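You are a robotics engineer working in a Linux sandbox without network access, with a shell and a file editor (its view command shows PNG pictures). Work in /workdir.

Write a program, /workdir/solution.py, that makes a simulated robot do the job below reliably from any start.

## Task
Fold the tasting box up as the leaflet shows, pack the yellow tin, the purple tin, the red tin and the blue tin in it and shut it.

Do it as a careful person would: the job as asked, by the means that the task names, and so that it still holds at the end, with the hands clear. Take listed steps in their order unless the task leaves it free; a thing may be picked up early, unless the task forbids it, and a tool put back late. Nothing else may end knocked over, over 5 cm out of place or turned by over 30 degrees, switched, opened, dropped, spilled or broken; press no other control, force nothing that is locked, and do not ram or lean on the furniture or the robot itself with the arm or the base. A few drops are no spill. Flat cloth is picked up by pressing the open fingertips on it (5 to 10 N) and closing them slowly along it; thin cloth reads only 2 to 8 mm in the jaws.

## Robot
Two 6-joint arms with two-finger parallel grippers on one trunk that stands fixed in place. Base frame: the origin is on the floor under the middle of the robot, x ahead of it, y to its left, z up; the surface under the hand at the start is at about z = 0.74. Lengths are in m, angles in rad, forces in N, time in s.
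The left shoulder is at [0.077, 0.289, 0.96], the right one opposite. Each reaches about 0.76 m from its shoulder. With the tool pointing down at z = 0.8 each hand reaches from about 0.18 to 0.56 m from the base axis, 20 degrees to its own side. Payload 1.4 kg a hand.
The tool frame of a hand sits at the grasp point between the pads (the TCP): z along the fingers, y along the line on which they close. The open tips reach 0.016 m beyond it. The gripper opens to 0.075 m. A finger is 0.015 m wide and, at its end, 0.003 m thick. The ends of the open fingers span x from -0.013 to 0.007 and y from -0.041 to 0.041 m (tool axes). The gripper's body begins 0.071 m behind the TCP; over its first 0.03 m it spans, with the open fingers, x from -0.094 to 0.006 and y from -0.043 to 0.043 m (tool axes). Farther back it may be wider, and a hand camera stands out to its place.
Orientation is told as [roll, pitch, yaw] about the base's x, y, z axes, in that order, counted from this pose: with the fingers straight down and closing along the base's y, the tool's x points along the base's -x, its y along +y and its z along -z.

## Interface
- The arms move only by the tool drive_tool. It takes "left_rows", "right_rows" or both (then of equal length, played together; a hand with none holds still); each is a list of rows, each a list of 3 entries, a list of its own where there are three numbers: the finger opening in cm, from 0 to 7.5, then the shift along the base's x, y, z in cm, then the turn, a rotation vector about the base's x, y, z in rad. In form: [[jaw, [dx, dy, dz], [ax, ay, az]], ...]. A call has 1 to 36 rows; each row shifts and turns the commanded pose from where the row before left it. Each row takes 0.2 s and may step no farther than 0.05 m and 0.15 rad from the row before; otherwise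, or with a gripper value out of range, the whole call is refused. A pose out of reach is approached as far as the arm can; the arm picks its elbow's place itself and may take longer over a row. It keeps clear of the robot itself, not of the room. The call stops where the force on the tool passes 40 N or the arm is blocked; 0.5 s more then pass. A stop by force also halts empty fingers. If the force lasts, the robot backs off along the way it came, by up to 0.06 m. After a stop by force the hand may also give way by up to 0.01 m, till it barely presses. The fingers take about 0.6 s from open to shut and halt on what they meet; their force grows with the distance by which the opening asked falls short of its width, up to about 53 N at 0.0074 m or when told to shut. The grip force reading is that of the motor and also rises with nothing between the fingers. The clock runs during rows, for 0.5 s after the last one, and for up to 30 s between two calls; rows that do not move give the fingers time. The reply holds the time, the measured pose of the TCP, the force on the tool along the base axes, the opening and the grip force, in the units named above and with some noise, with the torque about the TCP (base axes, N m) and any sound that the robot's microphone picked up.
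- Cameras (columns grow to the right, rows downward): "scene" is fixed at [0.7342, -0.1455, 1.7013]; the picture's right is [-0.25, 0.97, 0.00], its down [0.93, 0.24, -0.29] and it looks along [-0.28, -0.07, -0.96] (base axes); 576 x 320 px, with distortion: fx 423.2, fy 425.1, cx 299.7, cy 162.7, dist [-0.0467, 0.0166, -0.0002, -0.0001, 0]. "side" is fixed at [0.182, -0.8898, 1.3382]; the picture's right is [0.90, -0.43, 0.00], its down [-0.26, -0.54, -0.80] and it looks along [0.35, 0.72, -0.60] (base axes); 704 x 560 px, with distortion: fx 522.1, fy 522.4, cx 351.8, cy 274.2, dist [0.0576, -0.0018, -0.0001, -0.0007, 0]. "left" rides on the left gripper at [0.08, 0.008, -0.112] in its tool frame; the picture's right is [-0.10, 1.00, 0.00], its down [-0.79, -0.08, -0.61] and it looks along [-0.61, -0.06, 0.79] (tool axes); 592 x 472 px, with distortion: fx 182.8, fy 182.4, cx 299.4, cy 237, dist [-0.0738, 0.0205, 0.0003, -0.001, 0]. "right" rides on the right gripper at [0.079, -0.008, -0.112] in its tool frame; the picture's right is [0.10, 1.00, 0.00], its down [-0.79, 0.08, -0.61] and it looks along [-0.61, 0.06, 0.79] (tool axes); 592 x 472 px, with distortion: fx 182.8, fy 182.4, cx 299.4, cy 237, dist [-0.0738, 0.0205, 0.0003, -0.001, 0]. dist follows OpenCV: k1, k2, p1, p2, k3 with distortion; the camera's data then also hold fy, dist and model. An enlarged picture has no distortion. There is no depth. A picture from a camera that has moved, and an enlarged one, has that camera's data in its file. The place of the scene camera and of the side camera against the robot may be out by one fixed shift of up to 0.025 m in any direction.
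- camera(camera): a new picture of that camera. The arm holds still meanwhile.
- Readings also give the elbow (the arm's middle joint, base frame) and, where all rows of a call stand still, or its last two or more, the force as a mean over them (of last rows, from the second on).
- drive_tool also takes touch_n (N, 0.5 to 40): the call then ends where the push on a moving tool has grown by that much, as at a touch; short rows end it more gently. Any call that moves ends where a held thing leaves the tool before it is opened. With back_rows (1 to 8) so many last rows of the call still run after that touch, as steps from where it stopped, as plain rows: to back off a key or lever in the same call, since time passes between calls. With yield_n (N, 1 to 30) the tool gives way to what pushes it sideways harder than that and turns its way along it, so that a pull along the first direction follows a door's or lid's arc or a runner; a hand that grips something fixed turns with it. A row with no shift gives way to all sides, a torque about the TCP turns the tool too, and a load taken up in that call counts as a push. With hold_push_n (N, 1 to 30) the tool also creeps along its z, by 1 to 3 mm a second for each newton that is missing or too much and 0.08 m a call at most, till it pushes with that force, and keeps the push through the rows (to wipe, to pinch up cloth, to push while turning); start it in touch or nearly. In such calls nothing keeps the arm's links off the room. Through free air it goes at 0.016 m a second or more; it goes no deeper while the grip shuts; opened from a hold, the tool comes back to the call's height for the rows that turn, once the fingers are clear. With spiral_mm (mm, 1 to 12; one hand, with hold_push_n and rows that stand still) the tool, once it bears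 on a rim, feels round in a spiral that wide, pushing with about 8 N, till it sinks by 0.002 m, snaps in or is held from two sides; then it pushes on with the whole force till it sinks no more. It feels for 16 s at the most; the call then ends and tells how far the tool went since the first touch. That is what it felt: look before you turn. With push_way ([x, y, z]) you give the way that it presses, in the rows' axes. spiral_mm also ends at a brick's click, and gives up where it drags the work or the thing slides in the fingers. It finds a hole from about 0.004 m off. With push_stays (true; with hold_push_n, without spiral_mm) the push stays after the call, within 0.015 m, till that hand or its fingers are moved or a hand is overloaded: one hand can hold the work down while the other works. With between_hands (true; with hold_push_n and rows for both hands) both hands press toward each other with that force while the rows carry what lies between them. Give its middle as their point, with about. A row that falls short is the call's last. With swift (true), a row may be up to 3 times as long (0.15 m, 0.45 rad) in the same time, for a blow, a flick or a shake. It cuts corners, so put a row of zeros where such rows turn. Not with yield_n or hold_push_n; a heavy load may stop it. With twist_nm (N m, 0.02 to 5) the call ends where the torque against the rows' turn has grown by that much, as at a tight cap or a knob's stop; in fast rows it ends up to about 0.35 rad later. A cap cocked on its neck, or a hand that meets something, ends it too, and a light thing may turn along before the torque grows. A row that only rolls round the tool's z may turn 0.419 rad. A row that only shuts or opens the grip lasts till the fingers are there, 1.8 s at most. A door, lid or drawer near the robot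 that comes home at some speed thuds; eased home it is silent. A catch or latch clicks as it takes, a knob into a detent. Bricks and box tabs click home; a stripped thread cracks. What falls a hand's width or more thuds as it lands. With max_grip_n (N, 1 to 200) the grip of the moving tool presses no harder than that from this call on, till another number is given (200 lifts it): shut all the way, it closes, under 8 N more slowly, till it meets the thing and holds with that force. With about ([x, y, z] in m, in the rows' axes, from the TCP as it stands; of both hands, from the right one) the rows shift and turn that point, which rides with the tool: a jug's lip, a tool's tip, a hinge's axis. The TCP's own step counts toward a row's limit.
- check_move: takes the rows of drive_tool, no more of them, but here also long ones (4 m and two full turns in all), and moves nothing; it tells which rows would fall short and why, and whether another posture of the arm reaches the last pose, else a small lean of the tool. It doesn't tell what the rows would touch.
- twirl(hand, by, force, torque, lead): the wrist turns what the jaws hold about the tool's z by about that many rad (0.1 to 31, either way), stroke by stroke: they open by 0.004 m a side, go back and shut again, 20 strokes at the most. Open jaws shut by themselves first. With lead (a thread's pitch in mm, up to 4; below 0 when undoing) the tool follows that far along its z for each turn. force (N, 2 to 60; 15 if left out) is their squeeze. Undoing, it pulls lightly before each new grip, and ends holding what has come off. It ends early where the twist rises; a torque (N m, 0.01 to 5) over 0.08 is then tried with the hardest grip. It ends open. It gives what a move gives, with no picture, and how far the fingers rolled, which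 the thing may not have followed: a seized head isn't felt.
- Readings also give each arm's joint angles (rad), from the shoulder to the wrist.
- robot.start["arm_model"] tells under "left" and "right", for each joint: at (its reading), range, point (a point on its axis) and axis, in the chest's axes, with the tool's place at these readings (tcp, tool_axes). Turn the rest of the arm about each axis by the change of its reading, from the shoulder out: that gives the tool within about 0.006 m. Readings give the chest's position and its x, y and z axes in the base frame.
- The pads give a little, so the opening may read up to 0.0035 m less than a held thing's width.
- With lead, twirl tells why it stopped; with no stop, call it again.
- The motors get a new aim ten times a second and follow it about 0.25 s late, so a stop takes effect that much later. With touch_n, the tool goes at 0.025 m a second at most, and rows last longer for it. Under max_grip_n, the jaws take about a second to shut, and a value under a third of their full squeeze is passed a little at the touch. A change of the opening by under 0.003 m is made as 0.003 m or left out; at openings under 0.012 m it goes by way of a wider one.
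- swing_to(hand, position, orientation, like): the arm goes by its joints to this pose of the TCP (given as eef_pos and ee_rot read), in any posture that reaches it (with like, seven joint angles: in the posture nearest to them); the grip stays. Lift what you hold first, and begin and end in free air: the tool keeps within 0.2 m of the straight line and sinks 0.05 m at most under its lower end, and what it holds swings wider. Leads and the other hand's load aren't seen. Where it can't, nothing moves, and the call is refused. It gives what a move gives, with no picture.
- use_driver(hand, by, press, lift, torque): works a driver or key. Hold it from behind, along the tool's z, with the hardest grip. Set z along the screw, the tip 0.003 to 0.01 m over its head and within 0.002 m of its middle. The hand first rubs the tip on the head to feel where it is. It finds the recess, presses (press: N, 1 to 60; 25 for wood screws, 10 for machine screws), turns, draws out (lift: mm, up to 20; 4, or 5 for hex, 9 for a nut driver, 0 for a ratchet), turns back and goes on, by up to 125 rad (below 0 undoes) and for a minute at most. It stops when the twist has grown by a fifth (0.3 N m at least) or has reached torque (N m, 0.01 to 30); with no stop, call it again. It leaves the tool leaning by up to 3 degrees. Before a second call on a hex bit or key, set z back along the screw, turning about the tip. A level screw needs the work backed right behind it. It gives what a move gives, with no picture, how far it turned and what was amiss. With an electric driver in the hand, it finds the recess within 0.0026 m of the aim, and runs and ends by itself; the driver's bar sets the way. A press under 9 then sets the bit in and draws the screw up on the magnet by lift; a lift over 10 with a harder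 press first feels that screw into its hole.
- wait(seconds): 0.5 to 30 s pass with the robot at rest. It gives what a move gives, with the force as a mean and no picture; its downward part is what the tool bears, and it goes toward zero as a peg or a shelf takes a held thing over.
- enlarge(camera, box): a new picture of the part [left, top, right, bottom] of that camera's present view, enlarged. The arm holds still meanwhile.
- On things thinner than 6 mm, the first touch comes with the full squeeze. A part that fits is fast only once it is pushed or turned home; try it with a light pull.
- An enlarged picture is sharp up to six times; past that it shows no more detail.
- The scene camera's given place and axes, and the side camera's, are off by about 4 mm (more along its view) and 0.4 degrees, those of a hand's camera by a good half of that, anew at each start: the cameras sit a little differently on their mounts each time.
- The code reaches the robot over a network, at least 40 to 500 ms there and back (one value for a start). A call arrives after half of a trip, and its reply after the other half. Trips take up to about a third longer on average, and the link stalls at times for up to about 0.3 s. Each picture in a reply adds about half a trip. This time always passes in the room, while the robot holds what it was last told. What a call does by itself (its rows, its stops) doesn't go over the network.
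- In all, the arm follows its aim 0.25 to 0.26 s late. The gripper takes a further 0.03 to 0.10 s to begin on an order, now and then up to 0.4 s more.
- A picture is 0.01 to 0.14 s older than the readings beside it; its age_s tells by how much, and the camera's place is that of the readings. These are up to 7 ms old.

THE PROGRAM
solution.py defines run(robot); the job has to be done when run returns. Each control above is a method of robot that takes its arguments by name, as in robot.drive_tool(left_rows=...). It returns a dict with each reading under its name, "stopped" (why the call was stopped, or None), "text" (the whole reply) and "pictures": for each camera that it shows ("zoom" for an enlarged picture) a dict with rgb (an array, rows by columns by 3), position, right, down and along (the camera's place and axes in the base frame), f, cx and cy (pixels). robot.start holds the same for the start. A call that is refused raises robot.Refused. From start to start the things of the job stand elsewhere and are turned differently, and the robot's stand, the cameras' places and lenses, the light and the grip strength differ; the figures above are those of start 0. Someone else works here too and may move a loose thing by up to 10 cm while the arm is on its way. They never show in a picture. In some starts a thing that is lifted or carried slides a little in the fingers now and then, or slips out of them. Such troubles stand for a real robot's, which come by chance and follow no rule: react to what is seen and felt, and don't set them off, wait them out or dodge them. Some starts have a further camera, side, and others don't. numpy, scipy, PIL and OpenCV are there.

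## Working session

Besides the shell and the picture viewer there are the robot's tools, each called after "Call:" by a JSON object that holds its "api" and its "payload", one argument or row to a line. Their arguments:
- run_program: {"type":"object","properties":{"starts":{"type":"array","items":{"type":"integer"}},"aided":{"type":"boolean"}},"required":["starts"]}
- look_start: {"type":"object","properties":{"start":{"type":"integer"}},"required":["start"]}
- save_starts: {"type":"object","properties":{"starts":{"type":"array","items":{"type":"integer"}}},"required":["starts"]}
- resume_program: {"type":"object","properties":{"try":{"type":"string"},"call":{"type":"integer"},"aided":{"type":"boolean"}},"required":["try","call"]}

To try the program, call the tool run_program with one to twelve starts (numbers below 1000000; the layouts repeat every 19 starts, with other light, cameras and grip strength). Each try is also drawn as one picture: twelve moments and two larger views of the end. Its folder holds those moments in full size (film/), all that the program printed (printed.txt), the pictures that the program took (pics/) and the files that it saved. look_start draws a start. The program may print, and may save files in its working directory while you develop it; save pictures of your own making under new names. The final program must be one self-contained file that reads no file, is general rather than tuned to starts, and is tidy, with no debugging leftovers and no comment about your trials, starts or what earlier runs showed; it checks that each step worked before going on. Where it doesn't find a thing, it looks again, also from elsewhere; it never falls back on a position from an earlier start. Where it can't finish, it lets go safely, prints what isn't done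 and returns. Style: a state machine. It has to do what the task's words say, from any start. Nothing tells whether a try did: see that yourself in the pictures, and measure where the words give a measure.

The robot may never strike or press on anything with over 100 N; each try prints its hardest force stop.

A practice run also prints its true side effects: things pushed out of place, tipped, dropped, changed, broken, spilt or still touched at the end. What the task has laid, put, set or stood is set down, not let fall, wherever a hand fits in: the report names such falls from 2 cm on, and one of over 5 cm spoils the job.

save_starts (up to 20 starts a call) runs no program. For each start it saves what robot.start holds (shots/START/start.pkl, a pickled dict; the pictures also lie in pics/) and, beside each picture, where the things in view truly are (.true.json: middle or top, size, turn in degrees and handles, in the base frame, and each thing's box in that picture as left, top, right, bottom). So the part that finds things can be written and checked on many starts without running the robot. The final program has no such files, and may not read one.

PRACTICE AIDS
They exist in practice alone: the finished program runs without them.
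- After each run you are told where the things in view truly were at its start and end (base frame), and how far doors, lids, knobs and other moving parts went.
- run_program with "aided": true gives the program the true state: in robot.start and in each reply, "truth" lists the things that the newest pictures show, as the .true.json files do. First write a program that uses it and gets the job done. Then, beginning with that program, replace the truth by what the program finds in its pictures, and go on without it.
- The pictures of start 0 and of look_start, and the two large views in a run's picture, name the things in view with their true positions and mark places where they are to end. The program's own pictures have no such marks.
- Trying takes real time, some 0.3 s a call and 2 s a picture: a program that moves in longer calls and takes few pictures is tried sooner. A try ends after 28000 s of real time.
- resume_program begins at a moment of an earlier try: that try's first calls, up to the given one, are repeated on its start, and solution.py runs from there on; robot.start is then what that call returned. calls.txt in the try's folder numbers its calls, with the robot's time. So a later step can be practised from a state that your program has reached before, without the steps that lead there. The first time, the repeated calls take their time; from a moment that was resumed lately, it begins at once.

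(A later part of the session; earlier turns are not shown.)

```bash
cd /workdir; ls; wc -l src/*.py dev/*.py | tail -60; ls runs | tail -12; cat dev/lg.sh
```

```text
dev
klog.pkl
log.pkl
pics
runs
shots
solution.py
src
start0
    19 dev/b.py
   135 dev/dbg.py
    42 dev/dry.py
    20 dev/e1.py
    28 dev/e2.py
    34 dev/e3.py
    38 dev/e4.py
    37 dev/e5.py
    45 dev/e6.py
    20 dev/e7.py
    32 dev/e8.py
    14 dev/e9.py
     8 dev/ed.py
    70 dev/f1.py
    25 dev/f2.py
    22 dev/f3.py
    46 dev/f4.py
    29 dev/feas1.py
    19 dev/feas2.py
    19 dev/feas3.py
    13 dev/feas4.py
    12 dev/fitcol.py
    17 dev/fitk.py
   202 dev/g1.py
    40 dev/g2.py
    19 dev/geo.py
    31 dev/k1.py
    14 dev/k2.py
    19 dev/kin0.py
    24 dev/lay.py
    34 dev/lb.py
   117 dev/lib0.py
    21 dev/looks.py
    12 dev/mont.py
    17 dev/ov.py
    10 dev/ov2.py
    27 dev/p1.py
    23 dev/p1a.py
    15 dev/p1b.py
    28 dev/rect.py
     8 dev/res.py
    16 dev/s1.py
    17 dev/s2.py
    21 dev/t1.py
    11 dev/t2.py
    10 dev/t3.py
    20 dev/top.py
    13 dev/v1.py
    15 dev/v2.py
    16 dev/v3.py
    22 dev/v4.py
    12 dev/v5.py
    35 dev/v6.py
    25 dev/v7.py
    40 dev/vlib.py
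    20 dev/w1.py
    17 dev/w2.py
     3 dev/x_replan.py
     3 dev/x_shut.py
  3867 total
058_start0
059_start0
060_start7
061_start7
062_start7
063_start7
064_start1
064_start12
064_start16
064_start2
064_start3
064_start8
d=$(ls -d runs/* | tail -${2:-1} | head -1); cut -c1-190 $d/log.txt | sed 's/ F [-0-9,]*//g; s/ g[0-9.]*\/[0-9]* at//g; s/ P 0,0,0//g; s/\[0.* tilt 0//' | awk '/^      true/{printf " |%s",substr($0,11); next}{printf "\n%s",$0}' | head -${1:-40}
```

```bash
cd /workdir; cat src/a_arm.py
```

```text
"""Folds the tasting box, packs the four tins in it and shuts it."""
import contextlib
import copy
import enum
import re

import cv2
import numpy as np
from scipy.optimize import least_squares
from scipy.spatial.transform import Rotation

X, Y, Z = np.eye(3)
MM = 0.001
DEG = np.pi / 180
TABLE = 0.74
DOWN = np.diag([-1.0, 1.0, -1.0])


class Trouble(Exception):
    """A step did not work."""


def turn(vector):
    return cv2.Rodrigues(np.asarray(vector, float))[0]


def turn_of(matrix):
    return Rotation.from_matrix(matrix).as_rotvec()


def unit(vector):
    return np.asarray(vector, float) / np.linalg.norm(vector)


def heading(angle):
    return np.array([np.cos(angle), np.sin(angle), 0.0])


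def wrap(angle):
    return (angle + np.pi) % (2 * np.pi) - np.pi


# ---------------------------------------------------------------- the arms

JOINT_LOW = np.array([-2.58, -1.53, 0.45, -1.535, -1.535, -2.059])
JOINT_HIGH = np.array([2.58, 2.05, 3.054, 1.535, 1.535, 2.059])
JOINT_STIFFNESS = np.array([80.0, 80.0, 80.0, 10.0, 10.0, 10.0])
JOINT_FLEX = np.array([0.0005, 0.0005, 0.0005, 0.009, 0.009, 0.009])
HAND_WEIGHT, HAND_MIDDLE = np.array([0, 0, -9.0]), np.array([-0.04, 0, -0.11])
UPPER_ARM, FOREARM, FOREARM_RISE, WRIST = 0.264, 0.245, 0.06, 0.074
WRIST_TO_TCP = np.array([0.044, 0.0, 0.1663])
TIP = 0.016
OPEN = 0.075
ROW_TIME = 0.2


class Pose:
    """Place p and axes R of a TCP."""

    def __init__(self, p, R):
        self.p, self.R = np.array(p, float), np.array(R, float)

    @staticmethod
    def of_tip(tip, R):
        return Pose(tip - TIP * R[:, 2], R)

    @property
    def tip(self):
        return self.p + TIP * self.R[:, 2]

    def shifted(self, shift):
        return Pose(self.p + shift, self.R)

    def back(self, length):
        return self.shifted(-length * self.R[:, 2])

    def turned(self, vector, about):
        R = turn(vector)
        return Pose(about + R @ (self.p - about), R @ self.R)

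    def toward(self, other, share):
        R = turn(share * turn_of(other.R @ self.R.T)) @ self.R
        return Pose.of_tip(self.tip + share * (other.tip - self.tip), R)

    def distance(self, other):
        return np.linalg.norm(other.p - self.p), np.linalg.norm(turn_of(other.R @ self.R.T))


def tool_axes(closing, pointing=-Z):
    """Axes of a tool whose fingers point one way and close along another."""
    z = unit(pointing)
    y = unit(closing - z * (closing @ z))
    return np.column_stack([np.cross(y, z), y, z])


def hand_balls(side, jaw):
    """Balls (x, y, z, radius; tool axes) that cover a hand."""
    finger = [(4, 13, 1.3, 3), (-3, 13, 1.3, 3), (3, 3, 2.5, 4), (-13, 3, 2.5, 4), (-5, 3, 2.5, 4), (2, -10, 4, 5),
              (-24, -10, 4, 5), (-11, -10, 4, 5), (0, -25, 7, 7), (-18, -25, 7, 7), (-36, -25, 7, 7), (-3, -42, 11, 10),
              (-27, -42, 11, 10), (-50, -42, 10, 9), (-6, -62, 14, 13), (-32, -62, 14, 13), (-58, -62, 14, 13),
              (-85, -66, 13, 11)]
    balls = [(x, s * (jaw / MM / 2 + y), z, r) for s in (-1, 1) for x, z, y, r in finger]
    balls += [(x, y, -81, 13) for x in (-82, -57, -31, -6) for y in (-34, -17, 0, 17, 34)]
    balls += [(-44, 0, z, 30) for z in (-110, -135, -160, -175)] + [(-82, 0, -100, 16)]
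    balls += [(x, 8 * side, -125, 8) for x in (0, 20, 40, 60)] + [(88, 8 * side, -121, 17)]
    return np.array(balls) * MM


HAND = len(hand_balls(1, 0))


def gap_between(first, second):
    apart = np.linalg.norm(first[:, None, :3] - second[None, :, :3], axis=2)
    return (apart - first[:, None, 3] - second[None, :, 3]).min()


def gap_to_trunk(balls):
    outside = np.maximum(np.maximum(balls[:, :3] - [0.14, 0.42, 0.84], [-0.1, -0.42, 0.78] - balls[:, :3]), 0)
    return (np.linalg.norm(outside, axis=1) - balls[:, 3]).min()


class Kinematics:
    """Geometry and springiness of one arm; side is 1 for the left and -1 for the right.

    Its poses are true ones: offset holds by how much the joints stand off their readings.
    """

    def __init__(self, side):
        self.side, self.offset = side, np.zeros(6)
        self.root = np.array([0.06, 0.3 * side, 0.96])

    def joints(self, pose):
        """Joint angles that reach a pose, or None."""
        wrist = pose.p - pose.R @ WRIST_TO_TCP - self.root
        swing = np.arctan2(wrist[1], wrist[0])
        axes = turn(-swing * Z) @ pose.R
        lean = np.arcsin(np.clip(axes[1, 2], -1, 1))
        pitch = (np.arctan2(-axes[2, 2], axes[0, 2]) + np.pi / 2) % (2 * np.pi) - np.pi / 2
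        x = (turn(pitch * Y) @ turn(lean * Z)).T @ axes[:, 0]
        out = np.hypot(wrist[0], wrist[1]) - 0.02 - WRIST * np.cos(pitch)
        up = wrist[2] + WRIST * np.sin(pitch)
        lower, span = np.hypot(FOREARM, FOREARM_RISE), np.hypot(out, up)
        at_shoulder = (UPPER_ARM ** 2 + span ** 2 - lower ** 2) / (2 * UPPER_ARM * span)
        at_elbow = (UPPER_ARM ** 2 + lower ** 2 - span ** 2) / (2 * UPPER_ARM * lower)
        if max(abs(at_shoulder), abs(at_elbow)) > 1:
            return None
        shoulder = np.arctan2(out, up) - np.arccos(at_shoulder)
        elbow = np.arccos(-at_elbow) + np.arctan2(FOREARM_RISE, FOREARM)
        return np.array([swing, shoulder, elbow, pitch - shoulder - elbow + np.pi / 2, lean, np.arctan2(x[1], -x[2])])

    def links(self, q):
        """A point on each joint and the axes of the link beyond it."""
        offsets = [self.root, 0.02 * X, UPPER_ARM * Z, np.array([FOREARM, 0, FOREARM_RISE]), WRIST * X, 0 * X]
        turns = [q[0] * Z, q[1] * Y, (q[2] - np.pi / 2) * Y, q[3] * Y, q[4] * Z, q[5] * X]
        p, R, out = np.zeros(3), np.eye(3), []
        for offset, vector in zip(offsets, turns):
            p, R = p + R @ offset, R @ turn(vector)
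            out.append((p, R))
        return out

    def pose(self, q):
        p, R = self.links(q)[-1]
        R = np.column_stack([-R[:, 2], R[:, 1], R[:, 0]])
        return Pose(p + R @ WRIST_TO_TCP, R)

    def margin(self, pose):
        """How far (rad) the nearest joint is from its stop at a pose; negative out of reach."""
        q = self.joints(pose)
        return -1.0 if q is None else min((q - self.offset - JOINT_LOW).min(), (JOINT_HIGH - q + self.offset).min())

    def eased(self, pose):
        """The pose, with the hand leaned about its tip toward the shoulder as far as is needed to reach it."""
        axis = unit(np.cross(pose.tip - self.root, Z))
        leaned = [pose.turned(angle * axis, pose.tip) for angle in np.arange(0, 45, 3) * DEG]
        margins = np.array([self.margin(each) for each in leaned])
        return leaned[np.argmax(margins >= min(0.1, margins.max() - 0.02))]

    def rates(self, q, at):
        """How a point that rides on the hand moves (3 rows) and how the hand turns (3 rows) with each joint."""
        axes = [(p, R[:, axis]) for (p, R), axis in zip(self.links(q), (2, 1, 1, 1, 2, 0))]
        points, ways = np.array(axes).transpose(1, 0, 2)
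        return np.vstack([np.cross(ways, at - points).T, ways.T])

    def torques(self, q, pose, force, point):
        return force @ self.rates(q, pose.p + pose.R @ point)[:3]

    def balls(self, pose, jaw):
        """Balls (base frame) that cover the hand and the forearm."""
        hand = hand_balls(self.side, jaw)
        hand[:, :3] = pose.p + hand[:, :3] @ pose.R.T
        q = self.joints(pose)
        if q is None:
            return hand
        (elbow, A), (bend, B), (wrist, _) = self.links(q)[2:5]
        points = [wrist + B @ (0.06 * Z), wrist + B @ (0.03 * Z), bend + B @ [0.035, 0, 0.04], bend + 0.015 * B[:, 1],
                  bend - 0.015 * B[:, 1], elbow]
        points += [bend + t * (elbow + A @ [0.03, 0, 0.06] - bend) for t in np.linspace(0.15, 1, 6)]
        points += [elbow + t * (self.root - elbow) for t in (0.2, 0.4, 0.6, 0.8, 1.0)] + [self.root - 0.05 * Z, self.root - 0.1 * Z]
        return np.vstack([hand, np.c_[points, np.full(len(points), 0.036)]])

    def ease(self, pose, jaw=0.0):
        """How freely the arm takes a pose: below 0 not at all, from 1 on with ease."""
        margin = (self.margin(pose) - 0.02) / 0.2
        if margin < -1:
            return margin
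        balls = self.balls(self.pose(self.joints(pose) - self.offset), jaw)
        hand, shoulder = balls[:HAND], balls[-5:]
        return min(margin, (gap_to_trunk(hand) - 0.032) / 0.02, (gap_between(hand, shoulder) - 0.045) / 0.02)


class Arm(Kinematics):
    """One arm: moves are queued with to(), by(), swing() and stay(), and played by go()."""

    def __init__(self, body, name, side):
        super().__init__(side)
        self.body, self.name = body, name
        self.jaw, self.sent, self.astray, self.afloat = min(OPEN, self.gap), self.read, False, True
        self.push, self.point = np.zeros(3), TIP * Z
        self.relax()

    @property
    def read(self):
        reading = self.body.reading
        tilt = Rotation.from_euler("xyz", reading[self.name + "_ee_rot"]).as_matrix()
        return Pose(reading[self.name + "_eef_pos"], tilt @ DOWN)

    @property
    def now(self):
        pose = self.read
        q = self.joints(pose)
        if q is None:
            return pose
        load = self.torques(q, pose, HAND_WEIGHT, HAND_MIDDLE) - self.torques(q, pose, self.push, self.point)
        return self.pose(q + self.offset + JOINT_FLEX * load)

    @property
    def gap(self):
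        return self.body.reading[self.name + "_finger_gap"]

    @property
    def grip(self):
        return self.body.reading[self.name + "_grip_force"]

    @property
    def force(self):
        return np.array(self.body.reading[self.name + "_wrist_force"])

    def give_up(self):
        """After a stop the robot aims at where it is."""
        self.push, self.point, self.sent, self.astray = np.zeros(3), TIP * Z, self.read, True
        self.relax()

    def regain(self):
        """After a stop the robot's aim is known only roughly; in free air it is given anew."""
        body, angles = self.body, Rotation.from_matrix(self.sent.R @ DOWN).as_euler("xyz")
        with contextlib.suppress(body.robot.Refused):
            body.reading = body.robot.swing_to(hand=self.name, position=self.sent.p.tolist(), orientation=angles.tolist(),
                                               like=list(body.reading[self.name + "_joint angles"]))
            self.astray = bool(body.reading["stopped"])

    def relax(self):
        """Drops what is queued; the next move begins where the hand is, without a push."""
        self.aim, self.command, self.steps = self.now, self.sent, []
        self.push, self.point = np.zeros(3), TIP * Z

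    def correct(self, offset):
        q = self.joints(self.aim)
        if q is not None:
            self.aim = self.pose(q + offset - self.offset)
        self.offset = offset

    def loaded(self, aim, push, point):
        """What to command so that the soft arm stands at aim and pushes as asked at a point of the tool."""
        q = self.joints(aim)
        if q is None:
            raise Trouble("the %s arm cannot reach there" % self.name)
        load = self.torques(q, aim, push, point)
        sag = JOINT_FLEX * (self.torques(q, aim, HAND_WEIGHT, HAND_MIDDLE) - load)
        return self.pose(np.clip(q - self.offset - sag + load / JOINT_STIFFNESS, JOINT_LOW - [0, 0, 0.15, 0, 0, 0], JOINT_HIGH))

    def queue(self, aim, jaw, push, point):
        self.command = self.loaded(aim, push, point)
        self.aim, self.jaw, self.push, self.point, self.afloat = aim, jaw, push, point, False
        self.steps.append((self.command, jaw))

    def to(self, aim=None, jaw=None, speed=0.12, spin=0.6, push=None, point=None, rows=1):
        """Goes straight to aim, while the push (N, at a point of the tool) changes evenly to the one given."""
        start, old_push, old_point = self.aim, self.push, self.point
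        aim = start if aim is None else aim
        jaw = self.jaw if jaw is None else jaw
        push = old_push if push is None else push + np.zeros(3)
        point = old_point if point is None else point
        length, angle = start.distance(aim)
        time = max(length / speed, angle / spin, np.linalg.norm(push - old_push) / 30)
        count = max(rows, int(np.ceil(time / ROW_TIME - 1e-6)))
        for t in np.arange(1, count + 1) / count:
            self.queue(start.toward(aim, t), jaw, old_push + t * (push - old_push), old_point + t * (point - old_point))
        return self

    def by(self, shift, **how):
        return self.to(self.aim.shifted(shift), **how)

    def rise(self, height, **how):
        return self.to(self.eased(self.aim.shifted(height * Z)), **how)

    def stay(self, seconds, jaw=None):
        return self.to(jaw=jaw, rows=int(round(seconds / ROW_TIME)))

    def clamp(self, grip):
        """Plays what is queued, then shuts the fingers and waits till they stand still."""
        self.to(jaw=0, rows=5).go(max_grip_n=grip)
        for _ in range(6):
            gap = self.gap
            if self.grip > 0.6 * min(grip, 30):
                break
            self.stay(0.6).go()
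            if gap - self.gap < 0.7 * MM:
                break
        return self.gap

    def shortfall(self, most):
        """The further push (N, this much at most) that would take the soft arm's tip to where it aims."""
        rates = self.rates(self.joints(self.aim), self.aim.tip)[:3]
        more = np.linalg.solve(rates * (1 / JOINT_STIFFNESS + JOINT_FLEX) @ rates.T, self.aim.tip - self.now.tip)
        return more * min(1, most / (np.linalg.norm(more) + 1e-9))

    def room(self, poses, jaw=0.0):
        """Like ease, with the other arm where it aims."""
        other = self.body.other(self)
        others = other.balls(other.aim, other.jaw)
        return min(min(self.ease(pose, jaw), (gap_between(self.balls(pose, jaw), others) - 0.012) / 0.02) for pose in poses)

    def joint_path(self, start, aim):
        first, last = self.joints(start), self.joints(aim)
        if first is None or last is None:
            raise Trouble("the %s arm cannot reach there" % self.name)
        count = int(np.abs(last - first).max() / 0.1) + 1
        return [self.pose(first + t * (last - first)) for t in np.arange(1, count + 1) / count]

    def follow(self, poses, jaw=None):
        for pose in poses:
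            self.queue(pose, self.jaw if jaw is None else jaw, np.zeros(3), self.point)
        return self

    def swing(self, aim, jaw=None):
        """Goes to aim by the joints."""
        return self.follow(self.joint_path(self.aim, aim), jaw)

    def go(self, **options):
        self.body.go(**options)


class Body:
    """The robot with its two arms and its newest reading."""

    def __init__(self, robot):
        self.robot, self.reading, self.clicks = robot, robot.start, 0
        self.left, self.right = self.arms = Arm(self, "left", 1), Arm(self, "right", -1)

    def other(self, arm):
        return self.left if arm is self.right else self.right

    def send(self, tracks, first, options):
        """Plays as many steps from the first on as one call holds; gives the step that each row belongs to."""
        rows, owners, before = {arm: [] for arm in tracks}, [], {arm: arm.sent for arm in tracks}
        for index in range(first, len(next(iter(tracks.values())))):
            sizes = np.array([arm.sent.distance(track[index][0]) for arm, track in tracks.items()])
            parts = int((sizes / [0.048, 0.145]).max()) + 1
            if len(owners) + parts > 36:
                break
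            for arm, track in tracks.items():
                command, jaw = track[index]
                shift, vector = (command.p - arm.sent.p) * 100 / parts, turn_of(command.R @ arm.sent.R.T) / parts
                rows[arm] += [[float(np.clip(jaw, 0, OPEN) * 100), shift.tolist(), vector.tolist()]] * parts
                arm.sent = command
            owners += [index] * parts
        try:
            self.reading = self.robot.drive_tool(**{arm.name + "_rows": each for arm, each in rows.items()}, **options)
        except self.robot.Refused as refusal:
            for arm, command in before.items():
                arm.sent = command
            raise Trouble(str(refusal)) from None
        self.clicks += sum(sounds.count("click") for sounds in re.findall(r"heard: (.*)", self.reading["text"]))
        return owners

    def go(self, carrying=False, **options):
        """Plays the queued steps of both arms. Card that slides between the pads stops a call; then it goes on."""
        count = max(len(arm.steps) for arm in self.arms)
        tracks = {arm: arm.steps + [(arm.command, arm.jaw)] * (count - len(arm.steps)) for arm in self.arms}
        moving, done, slips = [arm for arm in self.arms if arm.steps], 0, 0
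        self.left.steps, self.right.steps = [], []
        while done < count:
            owners = self.send({arm: tracks[arm] for arm in moving}, done, options)
            stop, done, options = self.reading["stopped"], owners[-1] + 1, {}
            if stop and "left the tool" in stop and not carrying and slips < 4:
                row = re.search(r"row (\d+)", stop)
                done = owners[min(int(row[1]), len(owners)) - 1] if row else owners[-1]
                moving, slips = self.arms, slips + 1
                for arm in self.arms:
                    arm.sent, arm.astray = arm.read, True
            elif stop:
                for arm in self.arms:
                    arm.give_up()
                raise Trouble(stop)
            elif short := re.search(r"(\w+) hand out of reach.*?row (\d+)", self.reading["text"]):
                index = owners[min(int(short[2]), len(owners)) - 1]
                for arm in moving:
                    arm.sent, arm.astray = tracks[arm][max(0, index - (arm.name == short[1]))][0], True
                raise Trouble("the %s hand fell short" % short[1])
        for arm in self.arms:
            if arm.astray and arm.afloat:
                arm.regain()
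```

```bash
cd /workdir; cat src/b_model.py src/e_room.py src/f_poses.py
```

```text
# ---------------------------------------------------------------- the box

CARD = 3 * MM


def mirrored(half):
    return half + [(u, -v) for u, v in reversed(half)]


def blank_panels():
    """name: (parent, a point of its crease, the way it points when flat, outline), in mm on the flat blank."""
    panels = {
        "base": (None, (0, 0), (1, 0), mirrored([(81.5, 81.5), (-81.5, 81.5)])),
        "front wall": ("base", (81.5, 0), (1, 0), mirrored([(131.5, 83), (81.5, 83)])),
        "wall top": ("front wall", (131.5, 0), (1, 0), mirrored([(138.5, 78.5), (131.5, 78.5)])),
        "inner wall": ("wall top", (138.5, 0), (1, 0), mirrored([(186.5, 75.7), (138.5, 78.5)])),
        "back wall": ("base", (-81.5, 0), (-1, 0), mirrored([(-81.5, 81.5), (-131.5, 81.5)])),
        "lid": ("back wall", (-131.5, 0), (-1, 0), mirrored([(-131.5, 77.5), (-284.5, 77.5)])),
        "tuck": ("lid", (-284.5, 0), (-1, 0), mirrored([(-284.5, 72), (-327.3, 61)])),
    }
    for hand, s in (("right ", 1), ("left ", -1)):
        for name, parent, (u, v), (du, dv), outline in [
            ("side", "base", (0, 81.5), (0, 1), [(78.2, 81.5), (78.2, 131.5), (-78.3, 131.5), (-78.3, 81.5)]),
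            ("front ear", hand + "side", (78.2, 106), (1, 0), [(138, 84.3), (138, 119), (118.5, 129.3), (78.2, 129.3), (78.2, 84.3)]),
            ("back ear", hand + "side", (-78.3, 106), (-1, 0),
             [(-78.3, 84.3), (-78.3, 129.5), (-115, 129.5), (-135.5, 119.5), (-135.5, 84.3)]),
            ("wing", "lid", (-222, 77.5), (0, 1),
             [(-138, 77.5), (-140.7, 86.3), (-147, 95.5), (-157, 104.6), (-170, 112.8), (-184, 119), (-262.5, 119), (-278, 77.5)]),
            ("tab", "inner wall", (186.5, 44), (1, 0), [(189.3, 26.7), (189.3, 61.7), (186.5, 61.7), (186.5, 26.7)]),
        ]:
            panels[hand + name] = (parent, (u, s * v), (du, s * dv), [(a, s * b) for a, b in outline[::s]])
    return panels


class Panel:
    """A convex piece of the blank, with points along its rim."""

    def __init__(self, name, parent, crease, out, outline):
        self.name, self.parent = name, parent
        self.crease, self.out = np.array([*crease, 1.5]) * MM, np.array([*out, 0.0])
        self.corners = np.c_[outline, np.full(len(outline), 1.5)] * MM
        edges = np.roll(self.corners, -1, axis=0) - self.corners
        lengths = np.linalg.norm(edges, axis=1)
        self.normals = np.cross(edges / lengths[:, None], Z)
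        self.limits = np.sum(self.normals * self.corners, axis=1)
        counts = (lengths / (5 * MM)).astype(int)
        self.rim = np.vstack([c + np.outer((np.arange(n) + 0.5) / max(n, 1), e) for c, e, n in zip(self.corners, edges, counts)])
        self.rim_normals = np.repeat(self.normals, counts, axis=0)


PANELS = [Panel(name, *data) for name, data in blank_panels().items()]
PANEL = {panel.name: panel for panel in PANELS}
NAMES = list(PANEL)
FRONT, LID, WINGS = ("front wall", "wall top", "inner wall"), ("back wall", "lid", "tuck"), ("left wing", "right wing")


def carried_by(name):
    """A panel and all that hangs on it."""
    names = [name]
    for panel in PANELS:
        if panel.parent in names:
            names.append(panel.name)
    return names


CARRIES = np.array([[other in carried_by(name) and name != "base" for other in NAMES] for name in NAMES])


class Box:
    """Where the box lies and how it is folded; u points to its front wall, v to its right side."""

    def __init__(self, x, y, yaw, folds=None):
        self.centre, self.yaw = np.array([x, y, TABLE]), yaw
        self.u, self.v = heading(yaw), heading(yaw + np.pi / 2)
        self.folds = {panel.name: 0.0 for panel in PANELS} | (folds or {})

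    def at(self, u, v, z=0.0):
        """The point with these box coordinates (mm)."""
        return self.centre + (u * self.u + v * self.v + z * Z) * MM

    def place(self, x, y, yaw):
        return Box(x, y, yaw, self.folds)

    def folded(self, folds):
        return Box(*self.centre[:2], self.yaw, self.folds | folds)

    def toward(self, other, share):
        return self.place(*(self.centre + share * (other.centre - self.centre))[:2], self.yaw + share * wrap(other.yaw - self.yaw))

    def distance(self, other):
        return np.linalg.norm(other.centre - self.centre), abs(wrap(other.yaw - self.yaw))

    def frames(self):
        """For each panel (R, t) that takes points of the flat blank to the base frame."""
        frames = {None: (np.column_stack([self.u, self.v, Z]), self.centre)}
        for panel in PANELS:
            R, t = frames[panel.parent]
            fold = turn(self.folds[panel.name] * np.cross(panel.out, Z))
            frames[panel.name] = (R @ fold, t + R @ (panel.crease - fold @ panel.crease))
        return frames

    def point(self, name, u, v, z=1.5):
        """Where a point of a panel (mm on the flat blank) is now."""
        R, t = self.frames()[name]
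        return R @ np.array([u, v, z]) * MM + t

    def rims(self):
        """Points along the rims of all panels."""
        frames = self.frames()
        return np.vstack([np.vstack([panel.corners, panel.rim[::3]]) @ frames[panel.name][0].T + frames[panel.name][1] for panel in PANELS])

    def hit(self, eye, points):
        """How far along the way from eye to each of the points (1 is at the point) the card is met first."""
        first, frames = np.full(len(points), np.inf), self.frames()
        for panel in PANELS:
            R, t = frames[panel.name]
            start, ways = (eye - t) @ R, (points - eye) @ R
            share = (1.5 * MM - start[2]) / np.where(np.abs(ways[:, 2]) < 1e-9, 1e-9, ways[:, 2])
            inside = ((start + share[:, None] * ways) @ panel.normals.T < panel.limits + 0.8 * MM).all(axis=1)
            first = np.where(inside & (share > 0), np.minimum(first, share), first)
        return first

    def gap(self, balls, names=NAMES):
        """The least distance between these balls and the named panels."""
        frames, least = self.frames(), np.inf
        for name in names:
            R, t = frames[name]
            local = (balls[:, :3] - t) @ R
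            beside = np.maximum((local @ PANEL[name].normals.T - PANEL[name].limits).max(axis=1), 0)
            least = min(least, (np.hypot(beside, local[:, 2] - CARD / 2) - CARD / 2 - balls[:, 3]).min())
        return least


# ---------------------------------------------------------------- the table

class Table:
    """The table's near and left edges and the leaflet that stands on it, as views of the flat blank show them."""

    STEP = 5 * MM
    XS, YS = np.arange(0.1, 0.9, STEP), np.arange(-0.65, 0.62, STEP)
    GRID = np.stack(np.meshgrid(XS, YS, [TABLE], indexing="ij"), -1)[:, :, 0]

    def __init__(self, views, box, tins):
        blank = np.isfinite(box.hit(box.centre + Z, self.GRID.reshape(-1, 3))).reshape(self.GRID.shape[:2])
        covered = cv2.dilate(blank.astype(np.uint8), np.ones((5, 5))) > 0
        for place in tins:
            covered |= np.linalg.norm(self.GRID - place, axis=2) < 0.045
        pixels = [view.project(self.GRID) for view in views]
        shown = np.array([view.shows(each) & ~covered for view, each in zip(views, pixels)])
        grey = np.array([sample(view.warmth, each) < 0.075 for view, each in zip(views, pixels)])
        self.near = self.edge(self.XS, grey, shown & (self.YS > -0.45) & (self.YS < 0.25), 0.15, box.centre[0] - 0.05)
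        across = shown & ((self.XS > self.near + 0.02) & (self.XS < 0.65))[:, None]
        outermost = max(place[1] for place in tins) + TIN_RADIUS
        self.left = -self.edge(-self.YS[::-1], grey.swapaxes(1, 2)[:, ::-1], across.swapaxes(1, 2)[:, ::-1], -0.6, -outermost, -outermost)
        self.leaflet, self.behind = self.find_leaflet(sample(views[0].light, pixels[0]), grey[0], shown[0])

    @staticmethod
    def edge(places, grey, shown, first, last, otherwise=None):
        """The place between first and last where the table's grey begins."""
        both = shown[:, 8:] & shown[:, :-8]
        steps = np.sum(both * (grey[:, 8:] * 1.0 - grey[:, :-8]), axis=(0, 2)) / (both.sum(axis=(0, 2)) + 15)
        steps = np.convolve(steps, np.ones(7) / 7, "same") * ((places[4:-4] > first) & (places[4:-4] < last))
        return places[4 + steps.argmax()] if steps.max() > 0.3 else otherwise or first

    def find_leaflet(self, light, grey, shown):
        """The middle of the leaflet's foot, which is a bright step beyond the table's grey, and the way behind it."""
        table = shown & grey & (light < np.median(light[shown & grey]) + 0.45)
        steps = np.zeros(light.shape, np.float32)
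        steps[2:-2] = np.clip(light[4:] - light[:-4], 0, 0.35) / 0.35 * (table[:-4] & shown[4:])
        steps = cv2.GaussianBlur(steps, (0, 0), 1)
        middles = self.GRID[(self.XS > 0.42) & (self.XS < 0.8)][:, (self.YS > -0.42) & (self.YS < 0.03)].reshape(-1, 1, 3)
        best = (0.2, np.array([0.9, 0, TABLE]), X)
        for yaw in np.arange(-30, 31, 1.5) * DEG:
            line = middles + np.outer(np.linspace(-0.21, 0.21, 29), heading(yaw + np.pi / 2))
            scores = sample(steps, (line - self.GRID[0, 0])[..., 1::-1] / self.STEP).mean(axis=1) * (1.5 - middles[:, 0, 0])
            if scores.max() > best[0]:
                best = (scores.max(), middles[scores.argmax(), 0], heading(yaw))
        return best[1:]

    def margin(self, points):
        """How far each point lies inside the edges."""
        return np.minimum(points[..., 0] - self.near, self.left - points[..., 1])

    def gap(self, balls):
        """The distance of each ball from the leaflet, which leans back from its foot."""
        behind, beside, over = ((balls[..., :3] - self.leaflet) @ np.array([self.behind, np.cross(Z, self.behind), Z]).T).T
        outside = np.array([np.sin(LEAFLET_LEAN) * over - np.cos(LEAFLET_LEAN) * behind, np.abs(beside) - 0.22, over - 0.27]).T
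        return np.linalg.norm(np.maximum(outside, 0), axis=-1) + np.minimum(outside.max(axis=-1), 0) - balls[..., 3]


LEAFLET_LEAN = 22 * DEG


# ---------------------------------------------------------------- poses of the hands

LEVEL = -2.5 * DEG
FLAPS = {"right side": (0, 81.5, 50, 1), "left side": (0, -81.5, 50, -1), "inner wall": (134, 10, 52.5, 1),
         "tuck": (-284.5, 0, 42.8, -1)}
PUSHING_GAP = 0.055


def crease_moment(angle):
    """N m that a crease as wide as the box needs to bend to this angle for the first time."""
    return 0.35 * min(angle, 7 * DEG + 0.42 * angle)


def leaning(box, arm, lean):
    """Axes of a hand that closes along the box and leans toward its own end of it by lean (degrees)."""
    return tool_axes(box.u, -np.cos(lean * DEG) * Z - np.sin(lean * DEG) * arm.side * box.u)


def fingertips(box, arm, place, lean):
    """The pose of such a hand with the middle of its tips at a place (mm) of the box."""
    return Pose.of_tip(box.at(*place), leaning(box, arm, lean))


def astride(box, inner, lean, gap):
    """The pose of the left hand over the front wall, open by gap, with its inner fingertip at (u, z); all in mm."""
    R = tool_axes(box.u, -np.cos(lean * DEG) * Z - np.sin(lean * DEG) * box.u)
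    return Pose.of_tip(box.at(inner[0], 0, inner[1]) + R[:, 1] * gap * MM / 2, R)


class Crease:
    """A crease that lies on the table, as a hand straddles it: one finger inside it, the other beyond its flap."""

    def __init__(self, box, name):
        u, v, length, self.flip = FLAPS[name]
        self.box, self.place, self.length = box, box.at(u, v), length * MM
        self.out = PANEL[name].out[0] * box.u + PANEL[name].out[1] * box.v

    def pose(self, inside, height, roll, gap):
        """The inner fingertip stands inside the crease by inside; roll lifts the outer finger."""
        R = turn(roll * np.cross(self.out, Z)) @ tool_axes(self.flip * self.out)
        return Pose.of_tip(self.place - inside * self.out + height * Z + R[:, 1] * self.flip * gap / 2, R)

    def read(self, pose, gap):
        """The inside, height and roll of a pose."""
        tip = pose.tip - pose.R[:, 1] * self.flip * gap / 2 - self.place
        return -tip @ self.out, tip[2], np.arcsin(pose.R[2, 1] * self.flip)

    def finger(self, gap, share=1.0):
        """The inner fingertip in tool axes, or a point that share of the way from the middle to it."""
        return np.array([0, -self.flip * share * gap / 2, TIP])

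    def pushing(self, inside, over):
        """The pose of the right hand with its outer fingertip that far inside a side's crease and over its middle."""
        R = tool_axes(self.flip * self.out, np.sin(25 * DEG) * self.box.u - np.cos(25 * DEG) * Z)
        outer = self.place - 0.015 * self.box.u - inside * self.out + (over + CARD / 2) * Z
        return Pose.of_tip(outer - R[:, 1] * self.flip * PUSHING_GAP / 2, R)

    def reached(self, pose):
        """The inside and over of such a pose."""
        tip = pose.p + pose.R @ self.finger(PUSHING_GAP, -1) - self.place
        return np.array([-tip @ self.out, tip[2] - CARD / 2])

    @staticmethod
    def face(radius, angle):
        """The inside and over of a point on the flap's outer face."""
        return np.array([-radius * np.cos(angle) - CARD / 2 * np.sin(angle), radius * np.sin(angle) - CARD / 2 * np.cos(angle)])


def flap_hold(box, name, angle, flip, lean):
    """The pose of a hand that pinches an ear or a wing at this angle by its rim; it leans toward the flap's end by lean."""
    panel = PANEL[name]
    up, (F, t) = PANEL[panel.parent].out, box.folded({name: angle}).frames()[name]
    out, high = (0.033 - 0.018 * np.tan(lean), 0.007) if "ear" in name else (0.030, 0.028)
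    return Pose.of_tip(F @ (panel.crease + out * panel.out + high * up) + t, F @ tool_axes(flip * Z, -up - np.tan(lean) * panel.out))


def tuck_hold(box):
    """The pose of the right hand as it pinches the tuck from the side."""
    (F, t), panel = box.frames()["tuck"], PANEL["tuck"]
    return Pose.of_tip(F @ (panel.crease + 0.018 * panel.out) + t, F @ tool_axes(Z, -panel.out - Y))


def corner_hold(box, opened, tuck):
    """The left hand astride the tuck's crease, a fingertip on either face, when the lid is open by opened; and its gap."""
    box = box.folded({"lid": np.pi - box.folds["back wall"] - opened, "tuck": tuck})
    upper, lower = box.point("lid", -258.5, 0, 0), box.point("tuck", -310.5, 0, 0)
    closing = unit(lower - upper)
    return Pose.of_tip((upper + lower) / 2, tool_axes(closing, np.cross(box.v, closing))), np.linalg.norm(lower - upper)


def tin_hold(arm, place, yaw, lean):
    """The pose of a hand round a tin; yaw counts from the arm's plane, and the hand leans back toward the arm."""
    ahead = heading(np.arctan2(*(place - arm.root)[1::-1]) + yaw)
    R = tool_axes(np.cross(Z, ahead), np.sin(lean) * ahead - np.cos(lean) * Z)
    return Pose.of_tip(place + 0.02 * Z + 0.009 * R[:, 2], R)


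def gap_to_tins(balls, places):
    least = np.inf
    for place in places:
        beside = np.maximum(np.linalg.norm(balls[:, :2] - place[:2], axis=1) - TIN_RADIUS, 0)
        least = min(least, (np.hypot(beside, np.maximum(balls[:, 2] - place[2] - TIN_HEIGHT, 0)) - balls[:, 3]).min())
    return least


# ---------------------------------------------------------------- where the box has to lie

STAGES = ("right side", "left side", "back ears", "front ears", "front wall")
WORK, LID_WORK = (0.355, -0.07, 86 * DEG), (0.385, 0.08, 82 * DEG)
HOLDS = {"right side": ((27, 0, 3), 42), "left side": ((27, 45, 3), 42), "back ears": ((55, 40, 3), 35),
         "front ears": ((-32, 15, 3), 20), "front wall": ((-30, 15, 3), 20)}


def stage_poses(body, box, stage):
    """What a stage asks of the arms: (arm, gap, ways), where any one way, a list of poses, will do."""
    left, right = body.arms
    if stage == "lid":
        tuck, raised = Crease(box, "tuck"), box.folded({"back wall": 15 * DEG, "lid": 38 * DEG, "tuck": 15 * DEG})
        under = [fingertips(box, right, (u, 0, z), lean) for u, z, lean in ((-342, 0, 42), (-342, 65, 40), (-148, 0, 58))]
        bent = box.folded({"back wall": 4 * DEG, "lid": 27 * DEG, "tuck": 104 * DEG})
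        needs = [(right, OPEN, [[tuck.pose(0.019, CARD, roll, OPEN) for roll in (LEVEL, 38 * DEG)]]), (right, 0, [under]),
                 (right, 0.01, [[tuck_hold(raised), tuck_hold(bent)]]), (left, 0, [[astride(box, (63, 39), 0, 30)]])]
        return needs + [(right, 0.04, [[flap_hold(raised, name, angle * DEG, flip, lean * DEG) for angle in (first, 80, 150)]
                                       for first, lean in ((0, 12), (30, 12), (30, 0)) for flip in (1, -1)]) for name in WINGS]
    worker, holder = (left, right) if stage.startswith("front") else (right, left)
    needs = [(holder, 0, [[fingertips(box, holder, *HOLDS[stage])]])]
    if stage.endswith("side"):
        crease = Crease(box, stage)
        return needs + [(right, OPEN, [[crease.pose(0.019, CARD, roll, OPEN) for roll in (LEVEL, 23 * DEG)]]),
                        (right, PUSHING_GAP, [[crease.pushing(-0.06, 0), crease.pushing(-0.06, 0.05), crease.pushing(0.03, 0.015)]])]
    if stage.endswith("ears"):
        box = box.folded({"left side": 86 * DEG, "right side": 86 * DEG})
        for hand in ("left", "right"):
            name = "%s %s" % (hand, stage[:-1])
            needs.append((worker, 0.02, [[flap_hold(box, name, angle * DEG, flip, lean * DEG) for angle in (15, 80, 147)]
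                                         for flip in (1, -1) for lean in (0, 15)]))
        return needs
    sweep = [astride(box, *step) for step in (((198, 1), 36, 0), ((150, 36), 48, 0), ((66, 89), 55, 50), ((52, 23), 0, 36))]
    inner = [Crease(box, "inner wall").pose(0.016, CARD, roll, OPEN) for roll in (LEVEL, 38 * DEG)]
    return needs + [(left, 0.03, [sweep]), (right, OPEN, [inner])]


def stage_ease(body, table, box, stage):
    """How well the box lies for a stage: within reach, borne by the table and clear of the leaflet; ample from 1 on."""
    raised = {"right side": (), "left side": STAGES[:1], "lid": STAGES[:2] + FRONT}.get(stage, STAGES[:2])
    box = Box(*box.centre[:2], box.yaw, dict.fromkeys(raised, 90 * DEG))
    borne = table.margin(box.at(0, 62 if stage == "right side" else 42)) / 0.02
    least = min(1.3, borne, table.gap(np.pad(box.rims(), ((0, 0), (0, 1)))).min() / 0.012)
    for arm, gap, ways in stage_poses(body, box, stage):
        best = -np.inf
        for way in ways:
            if best < least:
                best = max(best, min(min(arm.ease(pose, gap), table.gap(arm.balls(pose, gap)).min() / 0.012) for pose in way))
        least = min(least, best)
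    return least


def plan_berths(body, table):
    """For each stage the place of the box; it stays where it is from stage to stage as far as that serves."""
    boxes = [Box(x, y, yaw * DEG) for x in np.arange(0.315, 0.39, 0.01) for y in np.arange(-0.115, -0.03, 0.015)
             for yaw in (82, 86, 90, 94)]
    merits = np.array([[stage_ease(body, table, box, stage) for box in boxes] for stage in STAGES])
    places = np.array([[*box.centre[:2], 0.2 * box.yaw] for box in boxes])
    apart = np.linalg.norm(places[:, None] - places, axis=2)
    costs = (1.3 - merits) ** 2 + 2 * np.linalg.norm(places - np.multiply(WORK, [1, 1, 0.2]), axis=1)
    moves = 0.7 * (apart > 0) + 3 * apart
    for index in range(len(STAGES) - 2, -1, -1):
        costs[index] += (costs[index + 1] + moves).min(axis=1)
    chosen, berths = costs[0].argmin(), {}
    for stage, cost in zip(STAGES, costs):
        chosen = (cost + moves[chosen]).argmin()
        berths[stage] = (*boxes[chosen].centre[:2], boxes[chosen].yaw)
    places = [(x, y, yaw * DEG) for x in np.arange(0.355, 0.41, 0.0125) for y in (0.05, 0.075, 0.1, 0.125) for yaw in (78, 82, 86)]
    berths["lid"] = max(places, key=lambda place: min(0.8, stage_ease(body, table, Box(*place), "lid"))
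                        - 4 * np.linalg.norm(np.subtract(place, LID_WORK) * [1, 1, 0.2]))
    return berths
```

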